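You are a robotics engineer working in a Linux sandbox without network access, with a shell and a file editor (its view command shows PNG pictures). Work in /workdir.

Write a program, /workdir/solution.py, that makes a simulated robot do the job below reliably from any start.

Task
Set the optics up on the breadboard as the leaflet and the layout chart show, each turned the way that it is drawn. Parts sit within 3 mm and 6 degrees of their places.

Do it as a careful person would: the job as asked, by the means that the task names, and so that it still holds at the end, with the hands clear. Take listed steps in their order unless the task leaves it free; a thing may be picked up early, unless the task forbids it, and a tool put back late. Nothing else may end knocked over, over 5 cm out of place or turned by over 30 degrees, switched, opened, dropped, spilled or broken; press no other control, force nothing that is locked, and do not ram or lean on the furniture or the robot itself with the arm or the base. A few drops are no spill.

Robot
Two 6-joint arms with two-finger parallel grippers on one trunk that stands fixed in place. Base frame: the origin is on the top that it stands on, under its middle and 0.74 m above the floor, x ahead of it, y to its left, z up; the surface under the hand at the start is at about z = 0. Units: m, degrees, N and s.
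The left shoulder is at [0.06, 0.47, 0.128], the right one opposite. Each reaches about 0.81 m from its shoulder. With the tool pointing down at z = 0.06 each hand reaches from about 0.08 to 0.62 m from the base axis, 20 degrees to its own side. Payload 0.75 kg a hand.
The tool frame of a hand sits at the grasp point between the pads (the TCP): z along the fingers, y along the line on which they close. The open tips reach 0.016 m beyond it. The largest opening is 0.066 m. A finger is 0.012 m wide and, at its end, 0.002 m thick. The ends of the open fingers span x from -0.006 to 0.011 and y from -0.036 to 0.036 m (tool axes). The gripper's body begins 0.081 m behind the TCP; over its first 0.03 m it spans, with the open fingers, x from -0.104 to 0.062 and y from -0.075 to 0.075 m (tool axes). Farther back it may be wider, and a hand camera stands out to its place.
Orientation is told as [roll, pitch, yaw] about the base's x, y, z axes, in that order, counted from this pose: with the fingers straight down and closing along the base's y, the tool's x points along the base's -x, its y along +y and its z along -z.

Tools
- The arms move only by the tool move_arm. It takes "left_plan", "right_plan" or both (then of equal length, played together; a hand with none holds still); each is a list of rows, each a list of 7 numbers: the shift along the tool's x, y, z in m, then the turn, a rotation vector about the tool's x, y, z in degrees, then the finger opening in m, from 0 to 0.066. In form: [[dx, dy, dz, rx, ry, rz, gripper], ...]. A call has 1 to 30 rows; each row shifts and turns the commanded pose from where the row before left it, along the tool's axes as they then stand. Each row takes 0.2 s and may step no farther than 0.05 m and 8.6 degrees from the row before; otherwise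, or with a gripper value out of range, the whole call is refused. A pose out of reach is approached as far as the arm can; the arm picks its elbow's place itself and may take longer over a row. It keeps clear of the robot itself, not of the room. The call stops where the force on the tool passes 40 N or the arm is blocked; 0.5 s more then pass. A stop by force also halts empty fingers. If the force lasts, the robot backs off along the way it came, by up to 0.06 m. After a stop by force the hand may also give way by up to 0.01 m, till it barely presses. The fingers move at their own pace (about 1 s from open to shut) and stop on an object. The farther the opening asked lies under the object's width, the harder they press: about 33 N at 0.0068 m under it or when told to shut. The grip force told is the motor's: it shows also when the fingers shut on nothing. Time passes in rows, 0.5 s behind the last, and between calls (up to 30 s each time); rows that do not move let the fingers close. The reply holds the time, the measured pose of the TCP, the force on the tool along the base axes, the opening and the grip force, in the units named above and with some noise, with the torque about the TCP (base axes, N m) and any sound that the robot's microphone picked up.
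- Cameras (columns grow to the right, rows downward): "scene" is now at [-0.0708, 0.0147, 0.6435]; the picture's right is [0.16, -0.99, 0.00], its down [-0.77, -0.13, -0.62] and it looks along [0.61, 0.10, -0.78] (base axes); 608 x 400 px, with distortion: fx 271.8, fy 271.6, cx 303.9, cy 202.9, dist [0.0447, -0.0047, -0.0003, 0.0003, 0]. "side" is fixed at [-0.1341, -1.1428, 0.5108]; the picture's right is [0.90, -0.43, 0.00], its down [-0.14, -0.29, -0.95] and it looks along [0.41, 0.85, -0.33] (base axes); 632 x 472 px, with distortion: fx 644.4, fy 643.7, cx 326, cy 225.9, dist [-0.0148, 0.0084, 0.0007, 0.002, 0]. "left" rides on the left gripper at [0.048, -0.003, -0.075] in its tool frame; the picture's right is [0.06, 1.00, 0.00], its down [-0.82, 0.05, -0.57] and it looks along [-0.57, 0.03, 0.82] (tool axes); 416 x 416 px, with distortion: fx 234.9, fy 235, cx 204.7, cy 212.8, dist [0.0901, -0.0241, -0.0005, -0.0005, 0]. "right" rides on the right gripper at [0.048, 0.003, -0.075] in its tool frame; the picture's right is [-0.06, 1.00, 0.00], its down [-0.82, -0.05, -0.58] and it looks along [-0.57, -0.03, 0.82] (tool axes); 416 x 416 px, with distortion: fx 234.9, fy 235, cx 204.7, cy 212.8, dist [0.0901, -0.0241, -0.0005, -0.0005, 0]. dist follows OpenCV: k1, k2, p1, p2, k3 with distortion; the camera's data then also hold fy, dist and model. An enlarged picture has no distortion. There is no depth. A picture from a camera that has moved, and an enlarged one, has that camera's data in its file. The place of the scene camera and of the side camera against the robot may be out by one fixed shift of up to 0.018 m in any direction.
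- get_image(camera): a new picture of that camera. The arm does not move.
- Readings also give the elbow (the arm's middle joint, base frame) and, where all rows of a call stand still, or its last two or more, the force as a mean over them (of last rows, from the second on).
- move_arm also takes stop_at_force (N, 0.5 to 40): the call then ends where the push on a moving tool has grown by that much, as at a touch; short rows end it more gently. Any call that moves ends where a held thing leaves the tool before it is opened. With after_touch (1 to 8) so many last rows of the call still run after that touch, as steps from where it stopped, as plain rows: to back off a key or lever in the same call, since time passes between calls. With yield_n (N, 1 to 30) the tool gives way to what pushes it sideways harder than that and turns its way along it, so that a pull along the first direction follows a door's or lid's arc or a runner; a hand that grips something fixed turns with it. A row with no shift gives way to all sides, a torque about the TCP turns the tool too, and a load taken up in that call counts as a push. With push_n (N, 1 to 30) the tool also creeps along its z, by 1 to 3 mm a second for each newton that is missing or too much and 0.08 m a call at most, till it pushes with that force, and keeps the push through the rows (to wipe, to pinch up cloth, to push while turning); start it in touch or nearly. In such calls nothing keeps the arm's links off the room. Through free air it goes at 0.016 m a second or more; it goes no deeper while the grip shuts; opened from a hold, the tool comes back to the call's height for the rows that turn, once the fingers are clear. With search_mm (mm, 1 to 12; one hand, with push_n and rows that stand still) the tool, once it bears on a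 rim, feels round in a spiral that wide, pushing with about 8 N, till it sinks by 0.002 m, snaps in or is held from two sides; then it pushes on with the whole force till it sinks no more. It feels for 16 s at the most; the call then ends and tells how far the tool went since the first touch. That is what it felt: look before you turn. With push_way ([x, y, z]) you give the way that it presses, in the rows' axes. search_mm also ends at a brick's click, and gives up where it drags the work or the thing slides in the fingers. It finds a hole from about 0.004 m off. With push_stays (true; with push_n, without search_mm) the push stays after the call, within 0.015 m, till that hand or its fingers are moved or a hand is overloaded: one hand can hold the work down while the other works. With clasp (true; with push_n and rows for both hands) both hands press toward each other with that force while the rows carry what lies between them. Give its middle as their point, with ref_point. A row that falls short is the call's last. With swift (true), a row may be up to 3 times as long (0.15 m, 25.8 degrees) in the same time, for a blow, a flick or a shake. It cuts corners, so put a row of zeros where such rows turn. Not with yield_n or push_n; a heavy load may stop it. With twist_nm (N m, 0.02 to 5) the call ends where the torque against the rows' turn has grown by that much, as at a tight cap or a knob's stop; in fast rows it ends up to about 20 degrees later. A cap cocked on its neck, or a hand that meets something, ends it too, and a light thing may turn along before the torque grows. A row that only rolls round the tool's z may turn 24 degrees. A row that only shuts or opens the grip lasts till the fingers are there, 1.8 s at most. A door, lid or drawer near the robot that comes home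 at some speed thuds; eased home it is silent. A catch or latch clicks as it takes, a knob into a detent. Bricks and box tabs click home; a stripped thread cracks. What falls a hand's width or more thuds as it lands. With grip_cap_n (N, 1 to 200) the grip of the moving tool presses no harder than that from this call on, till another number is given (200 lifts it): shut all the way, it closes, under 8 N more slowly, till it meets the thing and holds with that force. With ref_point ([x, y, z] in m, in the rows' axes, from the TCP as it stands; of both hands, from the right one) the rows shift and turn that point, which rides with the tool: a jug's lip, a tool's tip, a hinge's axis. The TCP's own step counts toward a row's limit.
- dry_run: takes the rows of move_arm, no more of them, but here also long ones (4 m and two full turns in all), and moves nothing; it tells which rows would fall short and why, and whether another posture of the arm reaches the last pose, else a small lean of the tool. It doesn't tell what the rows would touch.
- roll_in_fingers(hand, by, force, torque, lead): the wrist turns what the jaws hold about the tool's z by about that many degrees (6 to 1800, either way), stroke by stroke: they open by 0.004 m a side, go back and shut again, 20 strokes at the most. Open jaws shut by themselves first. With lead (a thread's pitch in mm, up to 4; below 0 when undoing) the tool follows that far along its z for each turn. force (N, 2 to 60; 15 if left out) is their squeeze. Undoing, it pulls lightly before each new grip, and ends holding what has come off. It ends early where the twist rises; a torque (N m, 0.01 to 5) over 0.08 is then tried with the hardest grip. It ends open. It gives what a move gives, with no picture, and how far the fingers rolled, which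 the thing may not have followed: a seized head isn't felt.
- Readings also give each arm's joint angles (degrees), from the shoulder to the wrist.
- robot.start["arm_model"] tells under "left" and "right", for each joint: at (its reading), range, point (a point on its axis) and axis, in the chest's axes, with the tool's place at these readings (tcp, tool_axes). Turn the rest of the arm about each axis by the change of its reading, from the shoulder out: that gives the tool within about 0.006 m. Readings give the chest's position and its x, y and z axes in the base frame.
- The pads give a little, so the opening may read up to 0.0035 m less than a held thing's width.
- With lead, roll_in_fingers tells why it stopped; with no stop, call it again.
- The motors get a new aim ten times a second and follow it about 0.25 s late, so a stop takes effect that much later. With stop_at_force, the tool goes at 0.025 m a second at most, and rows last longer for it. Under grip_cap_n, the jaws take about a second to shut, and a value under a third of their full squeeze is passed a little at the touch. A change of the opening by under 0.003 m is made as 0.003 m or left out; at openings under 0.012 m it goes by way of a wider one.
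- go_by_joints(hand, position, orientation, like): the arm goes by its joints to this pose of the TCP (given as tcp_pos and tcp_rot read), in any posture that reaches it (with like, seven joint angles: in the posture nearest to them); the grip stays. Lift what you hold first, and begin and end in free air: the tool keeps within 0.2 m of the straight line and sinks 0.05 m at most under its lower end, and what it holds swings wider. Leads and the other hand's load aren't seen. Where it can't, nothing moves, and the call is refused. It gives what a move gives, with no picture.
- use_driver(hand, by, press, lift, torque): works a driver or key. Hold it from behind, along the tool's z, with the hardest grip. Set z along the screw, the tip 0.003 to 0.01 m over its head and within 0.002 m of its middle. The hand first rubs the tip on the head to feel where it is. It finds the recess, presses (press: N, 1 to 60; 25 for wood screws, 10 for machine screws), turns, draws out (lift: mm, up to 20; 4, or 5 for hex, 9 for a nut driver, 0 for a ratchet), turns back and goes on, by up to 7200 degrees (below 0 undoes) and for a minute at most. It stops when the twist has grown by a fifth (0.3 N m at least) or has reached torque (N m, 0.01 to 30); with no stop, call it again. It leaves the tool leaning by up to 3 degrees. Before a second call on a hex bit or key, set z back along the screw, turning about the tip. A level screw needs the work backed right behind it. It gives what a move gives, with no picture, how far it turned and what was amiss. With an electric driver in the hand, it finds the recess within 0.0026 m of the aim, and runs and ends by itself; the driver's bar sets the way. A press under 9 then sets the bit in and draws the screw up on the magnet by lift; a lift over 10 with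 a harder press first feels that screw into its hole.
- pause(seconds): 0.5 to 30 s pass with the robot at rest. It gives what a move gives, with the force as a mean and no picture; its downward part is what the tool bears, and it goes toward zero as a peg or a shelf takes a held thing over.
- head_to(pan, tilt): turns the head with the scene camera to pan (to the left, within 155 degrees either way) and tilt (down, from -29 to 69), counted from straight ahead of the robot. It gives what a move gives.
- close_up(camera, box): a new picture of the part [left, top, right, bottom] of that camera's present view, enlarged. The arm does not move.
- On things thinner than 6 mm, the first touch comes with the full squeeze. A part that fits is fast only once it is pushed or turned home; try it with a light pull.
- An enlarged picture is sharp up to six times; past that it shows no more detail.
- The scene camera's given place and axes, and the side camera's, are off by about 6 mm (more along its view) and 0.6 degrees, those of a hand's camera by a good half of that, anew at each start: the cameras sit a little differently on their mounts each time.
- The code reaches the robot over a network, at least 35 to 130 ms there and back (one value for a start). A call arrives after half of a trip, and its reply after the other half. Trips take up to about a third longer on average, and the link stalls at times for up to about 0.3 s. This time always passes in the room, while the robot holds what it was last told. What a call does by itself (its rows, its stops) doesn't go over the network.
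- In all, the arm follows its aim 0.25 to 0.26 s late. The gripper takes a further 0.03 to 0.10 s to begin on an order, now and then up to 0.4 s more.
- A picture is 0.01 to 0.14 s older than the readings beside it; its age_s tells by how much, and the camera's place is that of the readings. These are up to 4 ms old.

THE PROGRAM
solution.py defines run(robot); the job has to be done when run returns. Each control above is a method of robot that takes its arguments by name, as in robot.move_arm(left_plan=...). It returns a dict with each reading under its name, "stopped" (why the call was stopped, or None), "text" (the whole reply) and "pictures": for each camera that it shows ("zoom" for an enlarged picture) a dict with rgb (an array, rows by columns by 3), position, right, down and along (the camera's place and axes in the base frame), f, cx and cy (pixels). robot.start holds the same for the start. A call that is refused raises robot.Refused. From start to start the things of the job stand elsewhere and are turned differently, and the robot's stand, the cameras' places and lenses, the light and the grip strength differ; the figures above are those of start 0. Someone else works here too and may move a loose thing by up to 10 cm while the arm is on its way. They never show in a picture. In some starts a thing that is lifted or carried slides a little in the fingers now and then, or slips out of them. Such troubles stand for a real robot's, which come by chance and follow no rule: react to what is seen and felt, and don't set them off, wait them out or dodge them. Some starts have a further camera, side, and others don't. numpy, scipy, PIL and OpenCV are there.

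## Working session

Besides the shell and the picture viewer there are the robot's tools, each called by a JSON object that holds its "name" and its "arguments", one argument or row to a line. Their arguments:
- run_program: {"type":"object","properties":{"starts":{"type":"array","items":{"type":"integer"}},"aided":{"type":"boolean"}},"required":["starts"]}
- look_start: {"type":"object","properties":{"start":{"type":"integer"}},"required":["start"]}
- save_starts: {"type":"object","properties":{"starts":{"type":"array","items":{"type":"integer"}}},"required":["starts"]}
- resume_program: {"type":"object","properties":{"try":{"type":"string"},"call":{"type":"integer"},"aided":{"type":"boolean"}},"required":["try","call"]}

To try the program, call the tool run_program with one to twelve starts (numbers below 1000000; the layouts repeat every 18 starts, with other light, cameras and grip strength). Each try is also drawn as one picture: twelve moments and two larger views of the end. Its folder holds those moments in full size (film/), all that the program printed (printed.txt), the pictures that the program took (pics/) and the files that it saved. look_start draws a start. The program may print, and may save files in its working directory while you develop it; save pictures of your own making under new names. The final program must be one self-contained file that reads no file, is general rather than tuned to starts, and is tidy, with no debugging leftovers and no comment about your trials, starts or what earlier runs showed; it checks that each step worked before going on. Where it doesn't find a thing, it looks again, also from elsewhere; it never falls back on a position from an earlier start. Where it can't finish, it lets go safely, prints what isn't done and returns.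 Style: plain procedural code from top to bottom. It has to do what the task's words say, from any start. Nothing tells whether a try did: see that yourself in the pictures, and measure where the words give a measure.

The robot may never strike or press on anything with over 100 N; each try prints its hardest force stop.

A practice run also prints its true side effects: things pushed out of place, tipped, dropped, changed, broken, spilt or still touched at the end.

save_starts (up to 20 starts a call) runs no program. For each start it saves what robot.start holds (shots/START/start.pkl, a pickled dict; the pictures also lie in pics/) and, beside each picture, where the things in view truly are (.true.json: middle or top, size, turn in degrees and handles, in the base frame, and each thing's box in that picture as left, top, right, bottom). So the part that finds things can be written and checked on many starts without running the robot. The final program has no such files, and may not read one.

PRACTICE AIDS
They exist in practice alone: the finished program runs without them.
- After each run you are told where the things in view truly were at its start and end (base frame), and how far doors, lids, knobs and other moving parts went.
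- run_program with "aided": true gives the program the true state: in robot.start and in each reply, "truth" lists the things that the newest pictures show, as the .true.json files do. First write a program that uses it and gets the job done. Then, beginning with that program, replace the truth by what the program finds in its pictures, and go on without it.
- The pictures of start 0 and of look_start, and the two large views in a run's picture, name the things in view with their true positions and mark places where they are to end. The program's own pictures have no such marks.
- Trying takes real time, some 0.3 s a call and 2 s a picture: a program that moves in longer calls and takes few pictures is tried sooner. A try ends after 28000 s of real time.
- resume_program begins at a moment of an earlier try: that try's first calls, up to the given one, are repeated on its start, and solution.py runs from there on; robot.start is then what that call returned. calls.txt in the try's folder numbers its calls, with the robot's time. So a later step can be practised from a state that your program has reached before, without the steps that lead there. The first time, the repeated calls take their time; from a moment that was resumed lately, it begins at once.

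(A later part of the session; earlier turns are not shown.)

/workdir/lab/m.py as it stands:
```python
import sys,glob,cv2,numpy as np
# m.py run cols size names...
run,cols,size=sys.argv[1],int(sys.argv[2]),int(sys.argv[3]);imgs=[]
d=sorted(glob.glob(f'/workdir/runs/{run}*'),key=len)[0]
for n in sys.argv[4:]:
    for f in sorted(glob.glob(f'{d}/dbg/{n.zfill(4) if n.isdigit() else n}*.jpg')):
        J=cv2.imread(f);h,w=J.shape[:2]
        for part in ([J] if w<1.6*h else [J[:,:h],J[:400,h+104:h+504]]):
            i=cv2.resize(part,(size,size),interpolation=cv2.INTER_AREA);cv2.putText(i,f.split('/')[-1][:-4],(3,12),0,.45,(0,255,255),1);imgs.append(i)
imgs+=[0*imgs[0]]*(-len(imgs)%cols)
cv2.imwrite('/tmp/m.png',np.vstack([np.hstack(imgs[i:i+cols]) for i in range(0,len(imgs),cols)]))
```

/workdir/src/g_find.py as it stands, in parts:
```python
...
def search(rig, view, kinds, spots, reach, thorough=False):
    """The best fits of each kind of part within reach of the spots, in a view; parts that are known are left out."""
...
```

```bash
cd /workdir; cat src/h_survey.py; cat lab/harness.py; cat lab/l.sh; cat lab/ed.py
```

```text
from g_find import *


# ------------------------------------------------------------------------------- keeping track of the parts

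def lost_kinds(rig):
    return [*dict.fromkeys(part['kind'] for part in rig['parts'] if part['T'] is None)]


def weigh(rig, thing, views):
    """Fits a part to several views at once, and scores it."""
    known = known_things(rig)
    prior = near(thing['T'], 0.005, 0.7, 10, 0.003) if upright(thing['T']) else near(thing['T'], 0.006, 8, 10, 0.006)
    thing = judge_resting(rig, fit(thing, views, known, np.geomspace(9, 1.5, 6), prior), views, known)
    return dict(thing, score=thing['score'] - 200 * (not stands_free(thing, known)))


def beyond_doubt(fits, views):
    """Whether the best fit is good, and clearly better than every different one."""
    best = fits[0]
    rivals = [thing['score'] for thing in fits if length(middle_of(thing) - middle_of(best)) < 0.03
              and (thing['kind'] != best['kind'] or mismatch(best['kind'], thing['T'], best['T']) > 0.012)]
    seen_enough = len(views) > 1 or (upright(best['T']) and best['kind'] != 'beam dump')
    clear = best['share'] > 0.55 or best['score'] > 140
    return seen_enough and clear and best['score'] > max([70, *np.multiply(rivals, 1.15)])


def examine(rig, lead):
    """Takes a close look, from up to three sides, at what seems to be a part. A part found there becomes known."""
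    point, views, fits = middle_of(lead), [], [lead]
    while len(views) < 3:
        view = look_at(rig, point, views)
        if view is None and any(earlier['camera'] == 'scene' for earlier in views):
            break
        if view is None:
            park_both(rig)
            view = scene_view(rig, point, 0.075)
        views.append(view)
        puzzled = len(views) > 1 and not convincing(fits[0])
        kinds = lost_kinds(rig) if puzzled else [fits[0]['kind']]
        fits = fits[:5] + search(rig, view, kinds, point[None, :2], 0.024, puzzled)[:6]
        fits = by_score(weigh(rig, thing, views) for thing in fits)
        fits[0] = orient(rig, fits[0], views, known_things(rig)) if fits[0]['score'] > 0 else fits[0]
        if beyond_doubt(fits, views) or (len(views) > 1 and fits[0]['share'] < 0.25):
            break
        if fits[0]['share'] > 0.3:
            point = middle_of(fits[0])
    TRACE('exam', views[-1], fits[0], known_things(rig), np.r_[middle_of(fits[0]), np.radians([len(views), fits[0]['T'][2, 2], lead['score']])])
    if convincing(fits[0]):
        part = next(part for part in rig['parts'] if part['T'] is None and part['kind'] == fits[0]['kind'])
        part.update(T=fits[0]['T'], mark=None)


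def follow_leads(rig, leads, least):
    """Examines the best leads for each kind of part that is still missing."""
    tried = []
    for lead in leads:
        kind, point = lead['kind'], middle_of(lead)
        same = [middle_of(other) for other in tried if other['kind'] == kind]
        fresh = all(length(point - other) > 0.025 for other in same + [*map(middle_of, known_parts(rig))])
        if kind in lost_kinds(rig) and fresh and lead['score'] > least and len(same) < (5 if kind == 'mirror' else 2):
            tried.append(lead)
            examine(rig, lead)


def table_map(rig):
    """The whole table as the scene camera shows it with the arms out of the way."""
    park_both(rig)
    return from_above(table_views(rig), (-0.45, -0.8), (0.5, 0.8), 1600)


def survey(rig, view):
    """Finds the parts whose places are not known: in the map of the table, and then by looking round with the hands."""
    spots = table_spots(rig)
    vivid = [kind for kind in lost_kinds(rig) if vivid_paints(kind)]
    follow_leads(rig, search(rig, view, vivid, spots, 0.032), 15)
    follow_leads(rig, search(rig, view, lost_kinds(rig), spots, 0.032), 25)
    for y, x in lattice((-0.1, 0.1, -0.32, 0.32, -0.52, 0.52), (0.1, -0.1)):
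        wide = look_at(rig, np.array([x, y, 0.06]), radius=1.0) if lost_kinds(rig) else None
        if wide is not None:
            nearby = spots[length(spots - (x, y)) < 0.17]
            follow_leads(rig, search(rig, wide, lost_kinds(rig), nearby, 0.032), 30)
    if lost_kinds(rig):
        follow_leads(rig, search(rig, view, lost_kinds(rig), spots, 0.032, True), 15)
    rig['unfound'] = lost_kinds(rig)


def most_central(views, part):
    return min(views, key=lambda view: length(project(view, middle_of(part)) - np.array(view['rgb'].shape[1::-1]) / 2))


def appearance(rig, part, view):
    """The colours of points on a part as the scene camera shows them; those out of sight are not numbers."""
    skin = part['model']['skin']
    ray = unit(carry(inverse(part['T']), eye_of(view)) - part['model']['centre'])
    points = carry(part['T'], skin['at'] + MM * ray)[skin['normal'] @ ray > 0.2]
    colours = np.sqrt(sample(cv2.blur(view['rgb'], (3, 3)), project(view, points)[None])[0] / rig['white']['scene'])
    colours[~in_sight(view, points, [part, *known_things(rig, part)])] = np.nan
    return colours


def looks_changed(rig, part, view):
    before, part['mark'] = part['mark'], appearance(rig, part, view)
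    change = [] if before is None else length(part['mark'] - before)
    if np.isfinite(change).sum() > 15 and np.nanmean(change) > 0.05: TRACE('change', part['kind'], round(np.nanmean(change), 3))
    return np.isfinite(change).sum() > 15 and np.nanmean(change) > 0.1


def looks_askew(rig, part, view):
    """Whether a part that was put in its place clearly shows outside it."""
    others = known_things(rig, part)
    seen = refine(rig, part, view, others)
    gain = seen['score'] - judge_resting(rig, part, [view], others)['score']
    TRACE('askew', part['kind'], gap(part['T'], seen['T']), round(seen['share'], 2), round(gain))
    return gain > 20 and not installed(seen)


def review(rig):
    """Checks that every part looks as it did before, and finds again those that don't."""
    park_both(rig)
    wide = [scene_view(rig, np.array([0, y, 0.03]), 0.3) for y in (-0.38, 0, 0.38)]
    close = [scene_view(rig, np.array([0, y, 0.07]), 0.135) for y in (-0.09, 0.09)]
    doubtful = [part for part in known_parts(rig) if looks_changed(rig, part, most_central(wide, part))
                or (installed(part) and looks_askew(rig, part, most_central(close, part)))]
    for part in doubtful:
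        lead, part['T'] = dict(part, score=0), None
        examine(rig, lead)
    if doubtful and lost_kinds(rig):
        raise Mishap(f'the {lost_kinds(rig)[0]} is not where it was')
"""dev only: logging proxy, traces, snapshots"""
import sys,time,pickle,os,builtins,traceback,json; sys.path.insert(0,'/workdir/src')
import numpy as np, cv2
np.set_printoptions(linewidth=200,suppress=True,precision=1)
S=dict(calls=0,t=0,n=0,t0=time.time(),log=None,rig=None)
def log(*a):
    if S['log'] is None: S['log']=open('log.txt','w')
    print(f"[{S['calls']} {time.time()-S['t0']:.0f}s]",*a,file=S['log'],flush=True)
def mm(g): return np.r_[g[:3]*1e3,np.degrees(g[3:])]
class Proxy:
    def __init__(s,r): s.r=r;s.start=r.start;s.Refused=r.Refused
    def __getattr__(s,name):
        f=getattr(s.r,name)
        def call(**k):
            S['calls']+=1
            try: out=f(**k)
            except s.r.Refused as e:
                S['calls']-=1;log('REFUSED',name,e);raise
            S['last']=out
            odd=[l for l in out['text'].split('\n') if not l.startswith(('time_s','left_','right_','chest','head pan')) and l.strip() and 'joints allow' not in l and not l.startswith('stops so far')]
            if name not in('get_image','close_up','dry_run') and (out['stopped'] or odd):
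                key=' '.join(odd)[:300]
                if out['stopped'] or key!=S.get('odd'): log('TEXT',name,out['stopped'],key)
                S['odd']=key
            return out
        return call
def slim(x):
    if isinstance(x,dict): return {k:slim(v) for k,v in x.items() if k not in('model','slopes','robot')}
    if isinstance(x,list): return [slim(v) for v in x]
    return x
def fat(x):
    import c_models
    if isinstance(x,dict):
        for v in list(x.values()): fat(v)
        if 'kind' in x: x['model']=c_models.model_of(x['kind'])
    if isinstance(x,list):
        for v in x: fat(v)
    return x
def SNAP(rig):
    pickle.dump(slim(rig),open(f"snap{S['calls']}.pkl",'wb'));log('SNAP')
def TRACE(what,*a):
    import e_vision as V
    if what in('look','grip','bench','exam'):
        views,thing,others=a[:3];S['n']+=1;views=views if isinstance(views,list) else [views];imgs=[]
        for view in views:
            img=view['rgb'].copy();k=V.visible_edges(thing,view,list(others))
            for u,v in np.round(V.project(view,V.carry(thing['T'],thing['model']['edges']['at'][k]))).astype(int): img[v:v+1,u:u+1]=(0,255,0)
            imgs.append(img)
        h=max(i.shape[0] for i in imgs);img=np.hstack([np.pad(i,((0,h-i.shape[0]),(0,0),(0,0))) for i in imgs])
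        os.makedirs('dbg',exist_ok=True);name=f"dbg/{S['calls']:04d}_{what}"
        cv2.imwrite(name+'.jpg',img[...,::-1],[cv2.IMWRITE_JPEG_QUALITY,92])
        pack=lambda view:{**{k:v for k,v in view.items() if k not in('rgb','bench','covered')},'png':cv2.imencode('.png',view['rgb'])[1],'screens':[dict(kind=o['kind'],T=o['T']) for o in view['screens']]}
        pickle.dump(slim(dict(views=[pack(v) for v in views],thing={k:v for k,v in thing.items() if k!='views'},others=[dict(kind=o['kind'],T=o['T']) for o in others],extra=list(a[3:]))),open(name+'.pkl','wb'))
        log(what,thing['kind'],f"share {thing['share']:.2f} score {thing.get('score',0):.0f}",*[mm(x) if np.ndim(x) else x for x in a[3:]])
    elif what=='trouble':
        if type(a[0]).__name__ not in('Mishap','Refused'): log('PRINT BUG',traceback.format_exc())
    elif what=='afar':
        view,mouth,screens,part=a;hid=[s for s in screens if s['kind']!='bench']+[part]
        about=np.eye(6);about[:3,3:]=np.cross(np.eye(3),mouth).T
        st=about.T@np.diag(4/np.r_[.002,.002,.001,np.radians([.2]*3)]**2)@about
        b=V.fit(V.body('bench',np.eye(4)),[view],hid,np.geomspace(5,1.5,6),(np.eye(4),st));log('afar',f"{b['share']:.2f}",(V.carry(b['T'],mouth)-mouth)*1e3)
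    elif what in('move','carry'):
        m=a[0];p=m['part'];t=lambda T:round(np.degrees(np.arccos(np.clip(-(T@m['grasp'])[2,2],-1,1))))
        log(what.upper(),p['kind'],m['arm']['hand'],f"cost {m['cost']:.1f}/{m['moves']} w{m['width']*1e3:.0f} tilt {t(p['T'])}>{t(m['T'])} from",p['T'][:3,3]*1e3,f"up{p['T'][2,2]:.2f} to",m['T'][:3,3]*1e3,f"up{m['T'][2,2]:.2f}")
    else: log(what,*[mm(x) if isinstance(x,np.ndarray) and x.shape==(6,) else x for x in a])
builtins.TRACE,builtins.SNAP=TRACE,SNAP
def tee():
    p=builtins.print
    def pr(*a,**k):
        if 'file' not in k: log('PRINT',*a)
        p(*a,**k)
    builtins.print=pr

def restore(robot,path):
    rig=fat(pickle.load(open(path,'rb')));rig['robot']=Proxy(robot);S['calls']=int(path.split('snap')[-1][:-4]);return rig

def RAW(arm,before,aims,pace):
    with open('raw.pkl','ab') as f: pickle.dump((S['calls'],arm['hand'],before,np.array(aims),arm['q'],pace,arm['held']['kind'] if arm['held'] else None),f)
    if time.time()-S['t0']>S.get('limit',2000): raise SystemError('watchdog')
builtins.RAW=RAW
#!/bin/bash
# brief log
for d in $(ls -d /workdir/runs/$1 2>/dev/null || ls -d /workdir/runs/$1*); do echo "== $d"; grep "MOVE\|placed\|PRINT\|TEXT\|change\|lost\|REFUSED" $d/log.txt -h | grep -v "None stops so far" | sed 's/the commanded pose is now.*//; s/out of reach, approached as far as the arm can//' | tr -s ' ' | awk '/MOVE/{if(l)print l; l=$0; sub(/ from.* to /," to ",l); next} /placed/{sub(/.*placed/,"");print l" =>"$0; l=""; next} {if(l)print l; l=""; print}' | sed 's/MOVE //; s/cost //; s/ up1.00//; s/tilt //' | cut -c1-150; done
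import sys
def sub(f,a,b,n=1):
    p='/workdir/src/'+f.replace('.py','')+'.py'; s=open(p).read()
    assert s.count(a)>=1,(f,a)
    assert n==0 or s.count(a)==n,(f,a,s.count(a))
    open(p,'w').write(s.replace(a,b))
def fn(f,name,new):
    """replace a whole top-level function"""
    p='/workdir/src/'+f.replace('.py','')+'.py'; s=open(p).read()
    i=s.index('\ndef '+name+'(')+1; j=s.find('\n\n\n',i)
    s=s[:i]+new.strip('\n')+(s[j:] if j>0 else '\n')
    open(p,'w').write(s)
```

```bash
cd /workdir; ls runs | tail -20; d=$(ls -d runs/029*8* | head -1); echo $d; grep -n "left the tool" -B14 -A14 $d/log.txt | cut -c1-260 | head -80
```

```text
022_start3
022_start4
022_start5
023_start10
023_start12
024_start1
024_start12
024_start2
024_start5
025_start5
026_start1
026_start12
026_start2
026_start6
027_start2
028_start2
029_start11
029_start13
029_start2
029_start8
runs/029_start8
13-[138 233s] exam vapour cell share 0.55 score 137 [ 163.1 -377.6   14.7    2.     1.   105.6]
14-[141 236s] exam lens share 0.65 score 110 [-40.8 196.2  54.    1.    1.  101.1]
15-[149 250s] exam mirror share 0.15 score -61 [ 97.2 147.4  28.    2.   -0.2  30.2]
16-[160 270s] exam mirror share 0.54 score 198 [ 171.7 -135.4   16.8    2.    -0.   232.4]
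17-[160 270s] SNAP
18-[167 276s] MOVE iris right cost 2.6/1 w37 tilt 26>26 from [-130.2 -149.3   12.9] up1.00 to [100. -40.  20.] up1.00
19-[171 278s] look iris share 0.64 score 85
20-[173 279s] glide [ 0.1 -0.1 -0.1  0.   0.  -0.1]
21-[175 280s] look iris share 0.63 score 97
22-[176 280s] glide [-0.2 -0.2 -1.4  0.1 -0.1 -0.1]
23-[176 280s] settled [-0.2 -0.2 -1.4  0.1 -0.1 -0.1]
24-[177 280s] shut -0.0007
25-[181 282s] grip iris share 0.65 score 98 [ 0.4 -0.1 -0.1 -0.1 -0.2 -0.1] [ 0.4 -0.7 -0.2 -0.4 -0.4 -0.4] -7
26-[181 282s] CARRY iris right cost 2.2/1 w36 tilt 26>26 from [-130.4 -150.7   12.4] up1.00 to [100. -40.  20.] up1.00
27:[182 283s] TEXT move_arm stopped in row 6 (right hand): the held thing left the tool; the commanded pose is now the measured one heard: thud stopped in row 6 (right hand): the held thing left the tool; the commanded pose is now the measured one
28:[182 283s] PRINT Setback: the right arm stopped in row 6 (right hand): the held thing left the tool; the commanded pose is now the measured one.
29-[183 283s] PRINT Setback: the iris has slipped out of the fingers.
30-[183 283s] SNAP
31-[211 301s] exam iris share 0.63 score 113 [-119.9 -213.6   18.2    2.    -0.3  117. ]
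32-[218 351s] MOVE iris right cost 7.6/2 w37 tilt 24>5 from [-153.5 -186.7   30.7] up-0.28 to [-242.3  -11.3   12.8] up-0.09
33-[221 357s] look iris share 0.71 score 133
34-[223 357s] glide [ 2.1 -0.1 -0.  -0.3  0.2 -0. ]
35-[225 358s] look iris share 0.71 score 134
36-[226 358s] glide [ 0.7 -0.3  1.  -0.3 -0.1 -0. ]
37-[226 358s] settled [ 0.7 -0.3  1.  -0.3 -0.1 -0. ]
38-[227 359s] shut -0.0008
39-[231 360s] grip iris share 0.77 score 206 [-0.1 -1.8 -0.9 -1.5  0.6 -0.9] [0. 0. 0. 0. 0. 0.] 51
40-[231 371s] CARRY iris right cost 7.1/2 w36 tilt 25>6 from [-153.  -186.3   30. ] up-0.28 to [-242.3  -11.3   12.8] up-0.09
41-[235 377s] afar 0.60 [-0. -0. -0.]
42-[235 377s] grip iris share 0.71 score 275 [-0.3 -0.  -0.3  0.1 -0.4 -0.2] [0. 0. 0. 0. 0. 0.] 13
--
450-[767 707s] askew iris [-0.3 -0.  -0.   0.   0.   0.1] 0.62 9
451-[767 707s] askew half-wave plate [ 0.2 -0.1  0.   0.   0.  -0.2] 0.68 -2
452-[767 707s] askew isolator [-0.   0.2  0.   0.   0.  -0.1] 0.72 6
453-[767 707s] askew fibre collimator [-0.3  0.3 -0.1 -0.   0.1 -0.1] 0.57 6
454-[767 707s] askew lens [-0.1 -0.1  0.1  0.   0.  -0. ] 0.77 -5
455-[767 707s] askew photodiode [-0.1 -0.1  0.1  0.  -0.  -0.3] 0.67 4
456-[767 707s] askew mirror [-0.1 -0.1 -0.1 -0.1 -0.   0.3] 0.65 7
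457-[767 748s] MOVE mirror left cost 9.7/3 w40 tilt 9>9 from [37.9 -0.4 27.9] up-0.16 to [-203.8   98.9   14.5] up-0.15
458-[770 754s] look mirror share 0.72 score 238
459-[772 755s] glide [-1.6 -0.5 -1.7  0.1  0.3 -0.3]
460-[774 755s] look mirror share 0.74 score 250
461-[775 756s] glide [-0.7  0.6 -1.1  0.2  0.4 -0.2]
462-[775 756s] settled [-0.7  0.6 -1.1  0.2  0.4 -0.2]
463-[776 756s] shut -0.0009
464:[777 757s] TEXT move_arm stopped in row 3 (left hand): the held thing left the tool; the commanded pose is now the measured one stopped in row 3 (left hand): the held thing left the tool; the commanded pose is now the measured one
465:[777 757s] PRINT Setback: the left arm stopped in row 3 (left hand): the held thing left the tool; the commanded pose is now the measured one.
466-[778 767s] CARRY mirror left cost 9.0/3 w11 tilt 9>9 from [38.3 -0.8 27.2] up-0.16 to [-203.8   98.9   14.5] up-0.15
467-[778 768s] PRINT Setback: the left arm has no free way.
468-[779 778s] CARRY mirror left cost 9.0/3 w11 tilt 9>9 from [38.3 -0.8 27.2] up-0.16 to [-203.8   98.9   14.5] up-0.15
469-[779 779s] PRINT Setback: the left arm has no free way.
470-[780 790s] CARRY mirror left cost 9.0/3 w11 tilt 9>9 from [38.3 -0.8 27.2] up-0.16 to [-203.8   98.9   14.5] up-0.15
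471-[780 791s] PRINT Setback: the left arm has no free way.
472-[781 803s] CARRY mirror left cost 9.0/3 w11 tilt 9>9 from [38.3 -0.8 27.2] up-0.16 to [-203.8   98.9   14.5] up-0.15
473-[781 804s] PRINT Setback: the left arm has no free way.
474-[782 818s] CARRY mirror left cost 9.0/3 w11 tilt 9>9 from [38.3 -0.8 27.2] up-0.16 to [-203.8   98.9   14.5] up-0.15
475-[782 818s] PRINT Setback: the left arm has no free way.
476-[783 831s] CARRY mirror left cost 9.0/3 w11 tilt 9>9 from [38.3 -0.8 27.2] up-0.16 to [-203.8   98.9   14.5] up-0.15
477-[783 831s] PRINT Setback: the left arm has no free way.
478-[784 843s] CARRY mirror left cost 9.0/3 w11 tilt 9>9 from [38.3 -0.8 27.2] up-0.16 to [-203.8   98.9   14.5] up-0.15
479-[784 843s] PRINT Setback: the left arm has no free way.
```

```bash
cd /workdir; grep -h "left the tool" -A2 runs/0[12]*/log.txt | grep -v "^--" | grep -v "Setback: the .* arm stopped" | cut -c1-130 | awk '/TEXT/{print substr($0,1,60); next}{print "     ",$0}' | head -70; grep -n "sink\|CARRY\|placed\|afar\|bench\|glide\|grip\|down" runs/029_start8/log.txt | awk -F: '$1>300 && $1<450' | cut -c1-170
```

```text
[158 63s] TEXT move_arm stopped in row 29 (left hand): the h
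      [158 63s] PRINT Trouble with the iris: the left arm was stopped: stopped in row 29 (left hand): the held thing left the tool; the 
      [158 63s] CARRY iris left cost 2.1/1 w6 tilt 21>21 from [-6.3 24.4 12.9] up1.00 to [100. -40.  19.] up1.00
      [161 64s] PRINT Trouble with the iris: the iris has slipped out of the fingers.
[807 712s] TEXT move_arm stopped in row 6 (left hand): the h
      [807 712s] PRINT Trying anew: the left arm was stopped: stopped in row 6 (left hand): the held thing left the tool; the commanded 
[808 712s] TEXT pause None stops so far: 1
      [808 712s] PRINT Trying anew: the mirror has slipped out of the fingers.
[451 300s] TEXT move_arm stopped in row 2 (left hand): the h
      [451 300s] PRINT Trying anew: the left arm was stopped: stopped in row 2 (left hand): the held thing left the tool; the commanded 
      [452 300s] PRINT Trying anew: the mirror has slipped out of the fingers.
      [452 300s] SNAP
[163 171s] TEXT move_arm stopped in row 3 (right hand): the 
      [163 171s] PRINT Trying anew: the right arm stopped in row 3 (right hand): the held thing left the tool; the commanded pose is now
      [164 171s] PRINT Trying anew: the iris has slipped out of the fingers.
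      [164 171s] SNAP
[833 552s] TEXT move_arm stopped in row 5 (left hand): the h
      [833 552s] PRINT Trying anew: the left arm stopped in row 5 (left hand): the held thing left the tool; the commanded pose is now t
      [834 552s] PRINT Trying anew: the mirror has slipped out of the fingers.
      [834 552s] SNAP
[980 655s] TEXT move_arm stopped in row 5 (right hand): the 
      [980 655s] PRINT Trying anew: the right arm stopped in row 5 (right hand): the held thing left the tool; the commanded pose is now
      [981 655s] PRINT Trying anew: the vapour cell has slipped out of the fingers.
      [981 655s] SNAP
[282 366s] TEXT move_arm stopped in row 1 (right hand): the 
      [283 366s] PRINT Setback: the isolator has slipped out of the fingers.
      [283 366s] SNAP
[730 658s] TEXT move_arm stopped in row 5 (right hand): the 
      [731 659s] PRINT Setback: the quarter-wave plate has slipped out of the fingers.
      [731 659s] SNAP
[1110 863s] TEXT move_arm stopped in row 15 (right hand): th
      [1111 863s] PRINT Setback: the quarter-wave plate has slipped out of the fingers.
      [1111 863s] SNAP
[2092 1647s] TEXT move_arm stopped in row 27 (left hand): th
      [2093 1648s] PRINT Setback: the mirror has slipped out of the fingers.
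      [2093 1648s] SNAP
[2269 1803s] TEXT move_arm stopped in row 10 (left hand): th
      [2270 1804s] PRINT Setback: the beam dump has slipped out of the fingers.
      [2270 1804s] SNAP
[1509 1145s] TEXT move_arm stopped in row 5 (left hand): the
      [1510 1145s] PRINT Setback: the splitter cube has slipped out of the fingers.
      [1510 1145s] SNAP
[262 293s] TEXT move_arm stopped in row 5 (right hand): the 
      [263 294s] PRINT Setback: the isolator has slipped out of the fingers.
      [263 294s] SNAP
[737 830s] TEXT move_arm stopped in row 2 (left hand): the h
      [738 830s] PRINT Setback: the mirror has slipped out of the fingers.
      [738 830s] SNAP
[2353 2373s] TEXT move_arm stopped in row 5 (left hand): the
      [2354 2373s] PRINT Setback: the photodiode has slipped out of the fingers.
      [2354 2373s] SNAP
[210 284s] TEXT move_arm stopped in row 5 (left hand): the h
      [211 285s] PRINT Setback: the half-wave plate has slipped out of the fingers.
      [211 285s] SNAP
[335 358s] TEXT move_arm stopped in row 1 (right hand): the 
      [336 358s] PRINT Setback: the fibre collimator has slipped out of the fingers.
      [336 358s] SNAP
[595 630s] TEXT move_arm stopped in row 11 (right hand): the
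      [596 631s] PRINT Setback: the mirror has slipped out of the fingers.
      [596 631s] SNAP
[500 494s] TEXT move_arm stopped in row 3 (left hand): the h
      [501 494s] PRINT Setback: the lens has slipped out of the fingers.
      [501 494s] SNAP
[553 596s] TEXT move_arm stopped in row 6 (left hand): the h
      [554 596s] PRINT Setback: the lens has slipped out of the fingers.
      [554 596s] SNAP
[1059 954s] TEXT move_arm stopped in row 5 (left hand): the 
      [1060 955s] PRINT Setback: the mirror has slipped out of the fingers.
      [1060 955s] SNAP
[182 283s] TEXT move_arm stopped in row 6 (right hand): the 
301:[594 546s] sink -0.4 0.3 [-0.02, -0.07] 0
302:[595 546s] sink -0.6 1.2 [0.13, 0.23] 4
303:[596 547s] sink -2.0 1.3 [0.21, 0.21] 5
304:[597 547s] sink -2.0 1.6 [0.26, 0.28] 7
305:[598 547s] sink -1.9 0.6 [0.09, 0.11] 8
306:[599 548s] sink -2.4 1.2 [0.16, 0.23] 12
307:[600 548s] sink -8.0 1.0 [-0.23, -0.04] 13
308:[601 549s] down [-0.5  0.5  0.1  0.2  0.2 -0.2]
311:[607 551s] bench bench share 0.66 score 0 [-0.  -0.9  0.2  0.   0.   0. ]
312:[610 552s] placed [-0.1 -0.1  0.  -0.1 -0.1  0.4]
322:[620 597s] glide [ 0.1 -0.8 -1.5  0.1 -0.2 -0. ]
324:[623 599s] glide [-0.4  0.2 -1.2 -0.  -0.3  0.1]
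327:[629 601s] grip mirror share 0.77 score 206 [-0.2 -0.2 -0.6  0.2 -0.3  0. ] [ 0.6 -0.9 -1.  -0.5 -0.1 -0.5] -6
328:[629 602s] CARRY mirror left cost 4.5/2 w37 tilt 55>44 from [132.7 241.3  14.9] up-0.16 to [-112. -100.   20.] up1.00
329:[632 606s] bench bench share 0.64 score 0 [0.2 0.2 0.  0.  0.  0. ]
330:[633 606s] afar 0.71 [-0.2 -0.2  0. ]
331:[633 607s] grip mirror share 0.84 score 400 [ 0.1 -0.1 -0.5  0.   0.  -0.1] [ 0.5 -0.9 -0.5 -0.6 -0.1 -0.4] 4
332:[634 608s] glide [-1.3 -1.1  0.1 -0.   0.1 -0.2]
333:[636 609s] bench bench share 0.61 score 0 [ 0.3 -0.3  0.1  0.   0.   0. ]
334:[637 610s] afar 0.74 [-0.2 -0.2  0.1]
335:[637 610s] grip mirror share 0.85 score 373 [ 0.5 -0.8 -0.5 -0.6 -0.2 -0.3] [0. 0. 0. 0. 0. 0.] 5
336:[637 610s] sink 7.9 4.9 [1.4, -0.56] 0
337:[638 611s] sink 8.6 1.2 [0.2, 0.22] 0
338:[639 611s] sink 3.9 1.0 [0.15, 0.19] 0
339:[640 612s] sink 0.9 1.4 [-0.11, -0.3] 0
340:[641 612s] sink 0.8 1.4 [-0.17, -0.27] 2
341:[642 612s] sink -0.5 0.7 [-0.14, 0.13] 3
342:[643 613s] sink -0.9 1.5 [-0.26, 0.29] 7
343:[644 613s] sink -1.2 1.8 [-0.31, 0.36] 8
344:[645 614s] sink -1.4 1.7 [-0.29, 0.32] 10
345:[646 614s] sink -2.2 0.4 [-0.11, 0.05] 11
346:[647 614s] sink -2.2 0.4 [-0.11, 0.05] 12
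347:[648 615s] sink -2.3 0.3 [-0.07, 0.05] 14
348:[649 615s] sink -2.4 0.3 [-0.08, 0.06] 15
349:[650 615s] sink -2.4 0.3 [-0.08, 0.06] 17
350:[653 617s] bench bench share 0.61 score 0 [ 0.3 -0.3  0.2  0.   0.   0. ]
351:[654 617s] afar 0.74 [-0.2 -0.2  0. ]
352:[654 618s] grip mirror share 0.86 score 364 [ 3.2 -0.5  0.6 -0.3 -3.  -0.4] [0. 0. 0. 0. 0. 0.] 36
353:[655 618s] glide [-2.1 -1.7 -0.7  0.1  0.1 -0.3]
354:[657 619s] bench bench share 0.67 score 0 [ 0.5 -0.1  0.1  0.   0.   0. ]
355:[658 619s] afar 0.74 [-0.2 -0.1  0. ]
356:[658 620s] grip mirror share 0.84 score 342 [ 0. -0. -0. -0. -0. -0.] [-0.1 -0.   0.1  0.   0.  -0.1] 1
357:[658 620s] sink 7.6 5.3 [1.32, -0.68] 0
358:[659 620s] sink 10.2 0.7 [0.01, 0.15] 0
359:[660 621s] sink 4.2 0.9 [-0.16, 0.17] 0
360:[661 621s] sink -0.2 0.7 [-0.19, -0.04] 0
361:[662 622s] sink -0.8 1.3 [-0.33, 0.17] 4
362:[663 622s] sink -0.9 1.6 [-0.38, 0.22] 5
363:[664 622s] sink -0.8 1.5 [-0.38, 0.19] 7
364:[665 623s] sink -0.8 1.5 [-0.37, 0.21] 8
365:[666 623s] sink -1.2 1.8 [-0.37, 0.29] 10
366:[667 623s] sink -0.8 0.7 [-0.16, 0.09] 11
367:[668 624s] sink -0.8 0.7 [-0.16, 0.09] 12
368:[669 624s] sink -0.8 0.7 [-0.16, 0.09] 14
369:[670 624s] sink -0.8 0.7 [-0.16, 0.09] 15
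370:[671 625s] sink -0.8 0.7 [-0.16, 0.09] 17
371:[674 626s] bench bench share 0.64 score 0 [0.2 0.3 0.3 0.  0.  0. ]
372:[675 626s] afar 0.73 [-0.1 -0.2  0. ]
373:[675 627s] grip mirror share 0.85 score 318 [ 1.4  0.1  0.3  0.1 -1.3 -0.1] [0. 0. 0. 0. 0. 0.] 9
374:[676 627s] glide [-1.9 -0.6 -1.2 -0.2  0.1  0. ]
375:[678 628s] bench bench share 0.68 score 0 [0.2 0.  0.1 0.  0.  0. ]
376:[679 628s] afar 0.75 [-0.2 -0.2  0.1]
377:[679 629s] grip mirror share 0.82 score 311 [-0.  0. -0.  0.  0. -0.] [-0.  0. -0.  0.  0.  0.] 0
378:[679 629s] sink 7.1 6.4 [1.35, -1.01] 0
379:[680 630s] sink 9.5 1.0 [-0.26, -0.1] 0
380:[681 630s] sink 5.4 0.7 [-0.03, 0.15] 0
381:[682 630s] sink 0.5 1.4 [0.38, 0.09] 0
382:[683 631s] sink 0.4 1.3 [-0.23, -0.22] 2
383:[684 631s] sink 0.3 1.3 [-0.24, -0.2] 3
384:[685 631s] sink 0.5 1.0 [-0.13, 0.2] 5
385:[686 631s] sink -0.7 1.4 [-0.17, 0.29] 8
386:[687 632s] sink -0.8 1.5 [-0.2, 0.29] 10
387:[688 632s] sink -0.8 1.5 [-0.2, 0.29] 11
388:[689 633s] sink -0.8 1.5 [-0.2, 0.3] 12
389:[690 633s] sink -1.1 0.8 [0.04, 0.18] 14
390:[691 633s] sink -1.1 0.8 [0.04, 0.18] 15
391:[692 634s] sink -1.1 0.8 [0.04, 0.18] 17
393:[694 635s] CARRY mirror left cost 4.5/2 w37 tilt 60>40 from [132.7 241.3  14.9] up-0.16 to [-112. -100.   20.] up1.00
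394:[698 640s] bench bench share 0.63 score 0 [-0.2  0.4 -0.8  0.   0.   0. ]
395:[699 640s] afar 0.69 [-0.2 -0.   0.1]
396:[699 642s] grip mirror share 0.85 score 466 [ 1.3 -0.5  0.1 -0.3 -1.2 -0.2] [0. 0. 0. 0. 0. 0.] 26
397:[700 642s] glide [-2.8  1.  -0.1  0.   0.1 -0.2]
398:[702 643s] bench bench share 0.61 score 0 [-0.5  0.4 -0.5  0.   0.   0. ]
399:[703 644s] afar 0.70 [-0.2 -0.1 -0. ]
400:[703 645s] grip mirror share 0.86 score 560 [ 0.2 -0.1 -0.1 -0.1 -0.1 -0. ] [ 0.2 -0.2 -0.  -0.1 -0.1 -0.1] -4
401:[703 645s] sink 6.3 6.2 [-1.48, -0.39] 0
402:[704 645s] sink 8.2 0.7 [0.18, 0.01] 0
403:[705 646s] sink 1.2 2.3 [-0.11, -0.5] 0
404:[706 646s] sink 2.4 1.8 [0.26, 0.32] 2
405:[707 646s] sink 1.8 1.7 [0.33, -0.22] 2
406:[708 647s] sink 0.8 0.7 [0.08, -0.14] 3
407:[709 647s] sink 0.1 0.4 [0.1, 0.03] 7
408:[710 648s] sink -0.8 1.7 [0.39, 0.14] 10
409:[711 648s] sink -2.7 2.0 [0.49, 0.07] 12
410:[712 648s] sink -3.6 2.0 [0.49, 0.09] 13
411:[713 649s] down [ 1.3 -0.5  1.4  0.1 -0.2 -0.1]
414:[719 651s] bench bench share 0.64 score 0 [-0.5  0.2 -0.6  0.   0.   0. ]
415:[722 653s] placed [-0.5 -0.4  0.9 -0.3  0.2 -0.1]
425:[732 690s] glide [-0.  -0.4 -0.7  0.1 -0.1  0. ]
427:[735 691s] glide [ 0.8 -0.6 -1.6 -0.  -0.3  0.1]
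430:[740 694s] grip mirror share 0.76 score 315 [-0.4 -0.1  0.2  0.1 -0.1 -0. ] [-0.  0. -0.  0. -0. -0.] -1
431:[740 694s] CARRY mirror right cost 2.0/1 w37 tilt 1>0 from [-111.9  -99.2   20.3] up1.00 to [ 100. -170.   20.] up1.00
432:[743 696s] bench bench share 0.56 score 0 [0.2 0.2 0.3 0.  0.  0. ]
433:[744 697s] afar 0.68 [-0.1 -0.1 -0.3]
434:[744 697s] grip mirror share 0.76 score 662 [ 0.   0.1 -0.8  0.1 -0.3 -0.1] [0. 0. 0. 0. 0. 0.] 14
435:[745 698s] glide [-0.6 -0.6  1.1 -0.1 -0.1 -0.1]
436:[747 699s] bench bench share 0.55 score 0 [0.5 0.2 0.4 0.  0.  0. ]
437:[748 699s] afar 0.68 [-0.1 -0.1 -0.1]
438:[748 700s] grip mirror share 0.74 score 628 [-0.   0.1 -0.1  0.1  0.  -0. ] [-0.  0. -0.  0.  0. -0.] 2
439:[748 700s] sink 9.5 1.2 [0.1, -0.23] 0
440:[749 700s] sink 5.0 0.7 [0.08, -0.12] 0
441:[750 701s] sink 0.6 1.0 [0.08, -0.2] 0
442:[751 701s] sink -1.9 0.7 [0.06, -0.13] 4
443:[752 701s] sink -5.5 0.6 [0.01, 0.13] 7
444:[753 702s] down [ 0.1  0.1  0.5  0.  -0.1 -0.1]
447:[759 703s] bench bench share 0.54 score 0 [0.4 0.3 0.6 0.  0.  0. ]
448:[762 705s] placed [-0.1  0.2  0.2  0.   0.1 -0. ]
```

```bash
cd /workdir; cat lab/jam.py; cd lab; python jam.py 029 026 2>&1 | tail -40
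```

```text
import sys,glob,re,cv2,numpy as np
imgs=[]
for run in sys.argv[1:]:
  for d in sorted(glob.glob(f'/workdir/runs/{run}*')):
    L=open(d+'/log.txt').read().split('\n'); seen=set(); mv=None
    for i,l in enumerate(L):
        if 'MOVE' in l: mv=i
        if 'does not go in' in l and mv not in seen:
            seen.add(mv); g=[int(re.match(r'\[(\d+)',x)[1]) for x in L[mv:i] if '] grip ' in x]
            print(d[-10:],re.sub(' +',' ',L[mv])[:130],g)
            for n in (g[0],g[2],g[-1]):
                f=glob.glob(f'{d}/dbg/{n:04d}_grip.jpg')[0]; im=cv2.imread(f); cv2.putText(im,d[-7:]+' %d'%n,(3,12),0,.45,(0,255,255),1); imgs.append(cv2.resize(im,(280,280),interpolation=cv2.INTER_AREA))
imgs+=[0*imgs[0]]*(-len(imgs)%6)
cv2.imwrite('/tmp/m.png',np.vstack([np.hstack(imgs[i:i+6]) for i in range(0,len(imgs),6)]))
029_start8 [615 591s] MOVE mirror left cost 7.2/2 w38 tilt 54>45 from [132.2 241.5 15.8] up-0.16 to [-112. -100. 20.] up1.00 [629, 633, 637, 654, 658, 675, 679]
```

```bash
cd /workdir/lab; cat > s7.py <<'E'
import sys,glob,re,collections
rows=[]
for run in sys.argv[1:]:
  for d in sorted(glob.glob(f'/workdir/runs/{run}*')):
    cur=None
    for l in open(d+'/log.txt'):
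        m=re.search(r'CARRY (.*) (left|right) cost.* tilt (\d+)>(\d+) .* to \[(.*)\] up(\S+)',l)
        if m: cur=dict(d=d[-11:],kind=m[1],hand=m[2],tilt=int(m[4]),to=[float(x) for x in m[5].split()],n=0,steps=0,last=False,call=l.split()[0]);rows.append(cur)
        if cur:
            s='] sink' in l
            if s and not cur['last']: cur['n']+=1
            cur['steps']+=s
            cur['last']=s
st=collections.defaultdict(list)
for r in rows:
    if r['n'] and r['to'][2]>12 and abs(r['to'][0])<140 and abs(r['to'][1])<200:
        k=r['kind'] if r['kind'] in('isolator','filter','splitter cube','vapour cell','shield') else 'post'
        st[k,min(r['tilt']//15*15,45)].append(r['n'])
for k in sorted(st): print(k,len(st[k]),dict(collections.Counter(st[k])))
E
python s7.py 024 025 026 027 028 029; python m.py 029_start8 3 500 0637_grip 0658_grip 0679_grip 0636_bench 0657_bench 0678_bench
```

```text
Traceback (most recent call last):
  File "/workdir/lab/s7.py", line 6, in <module>
    for l in open(d+'/log.txt'):
             ~~~~^^^^^^^^^^^^^^
FileNotFoundError: [Errno 2] No such file or directory: '/workdir/runs/025_start5/log.txt'
```

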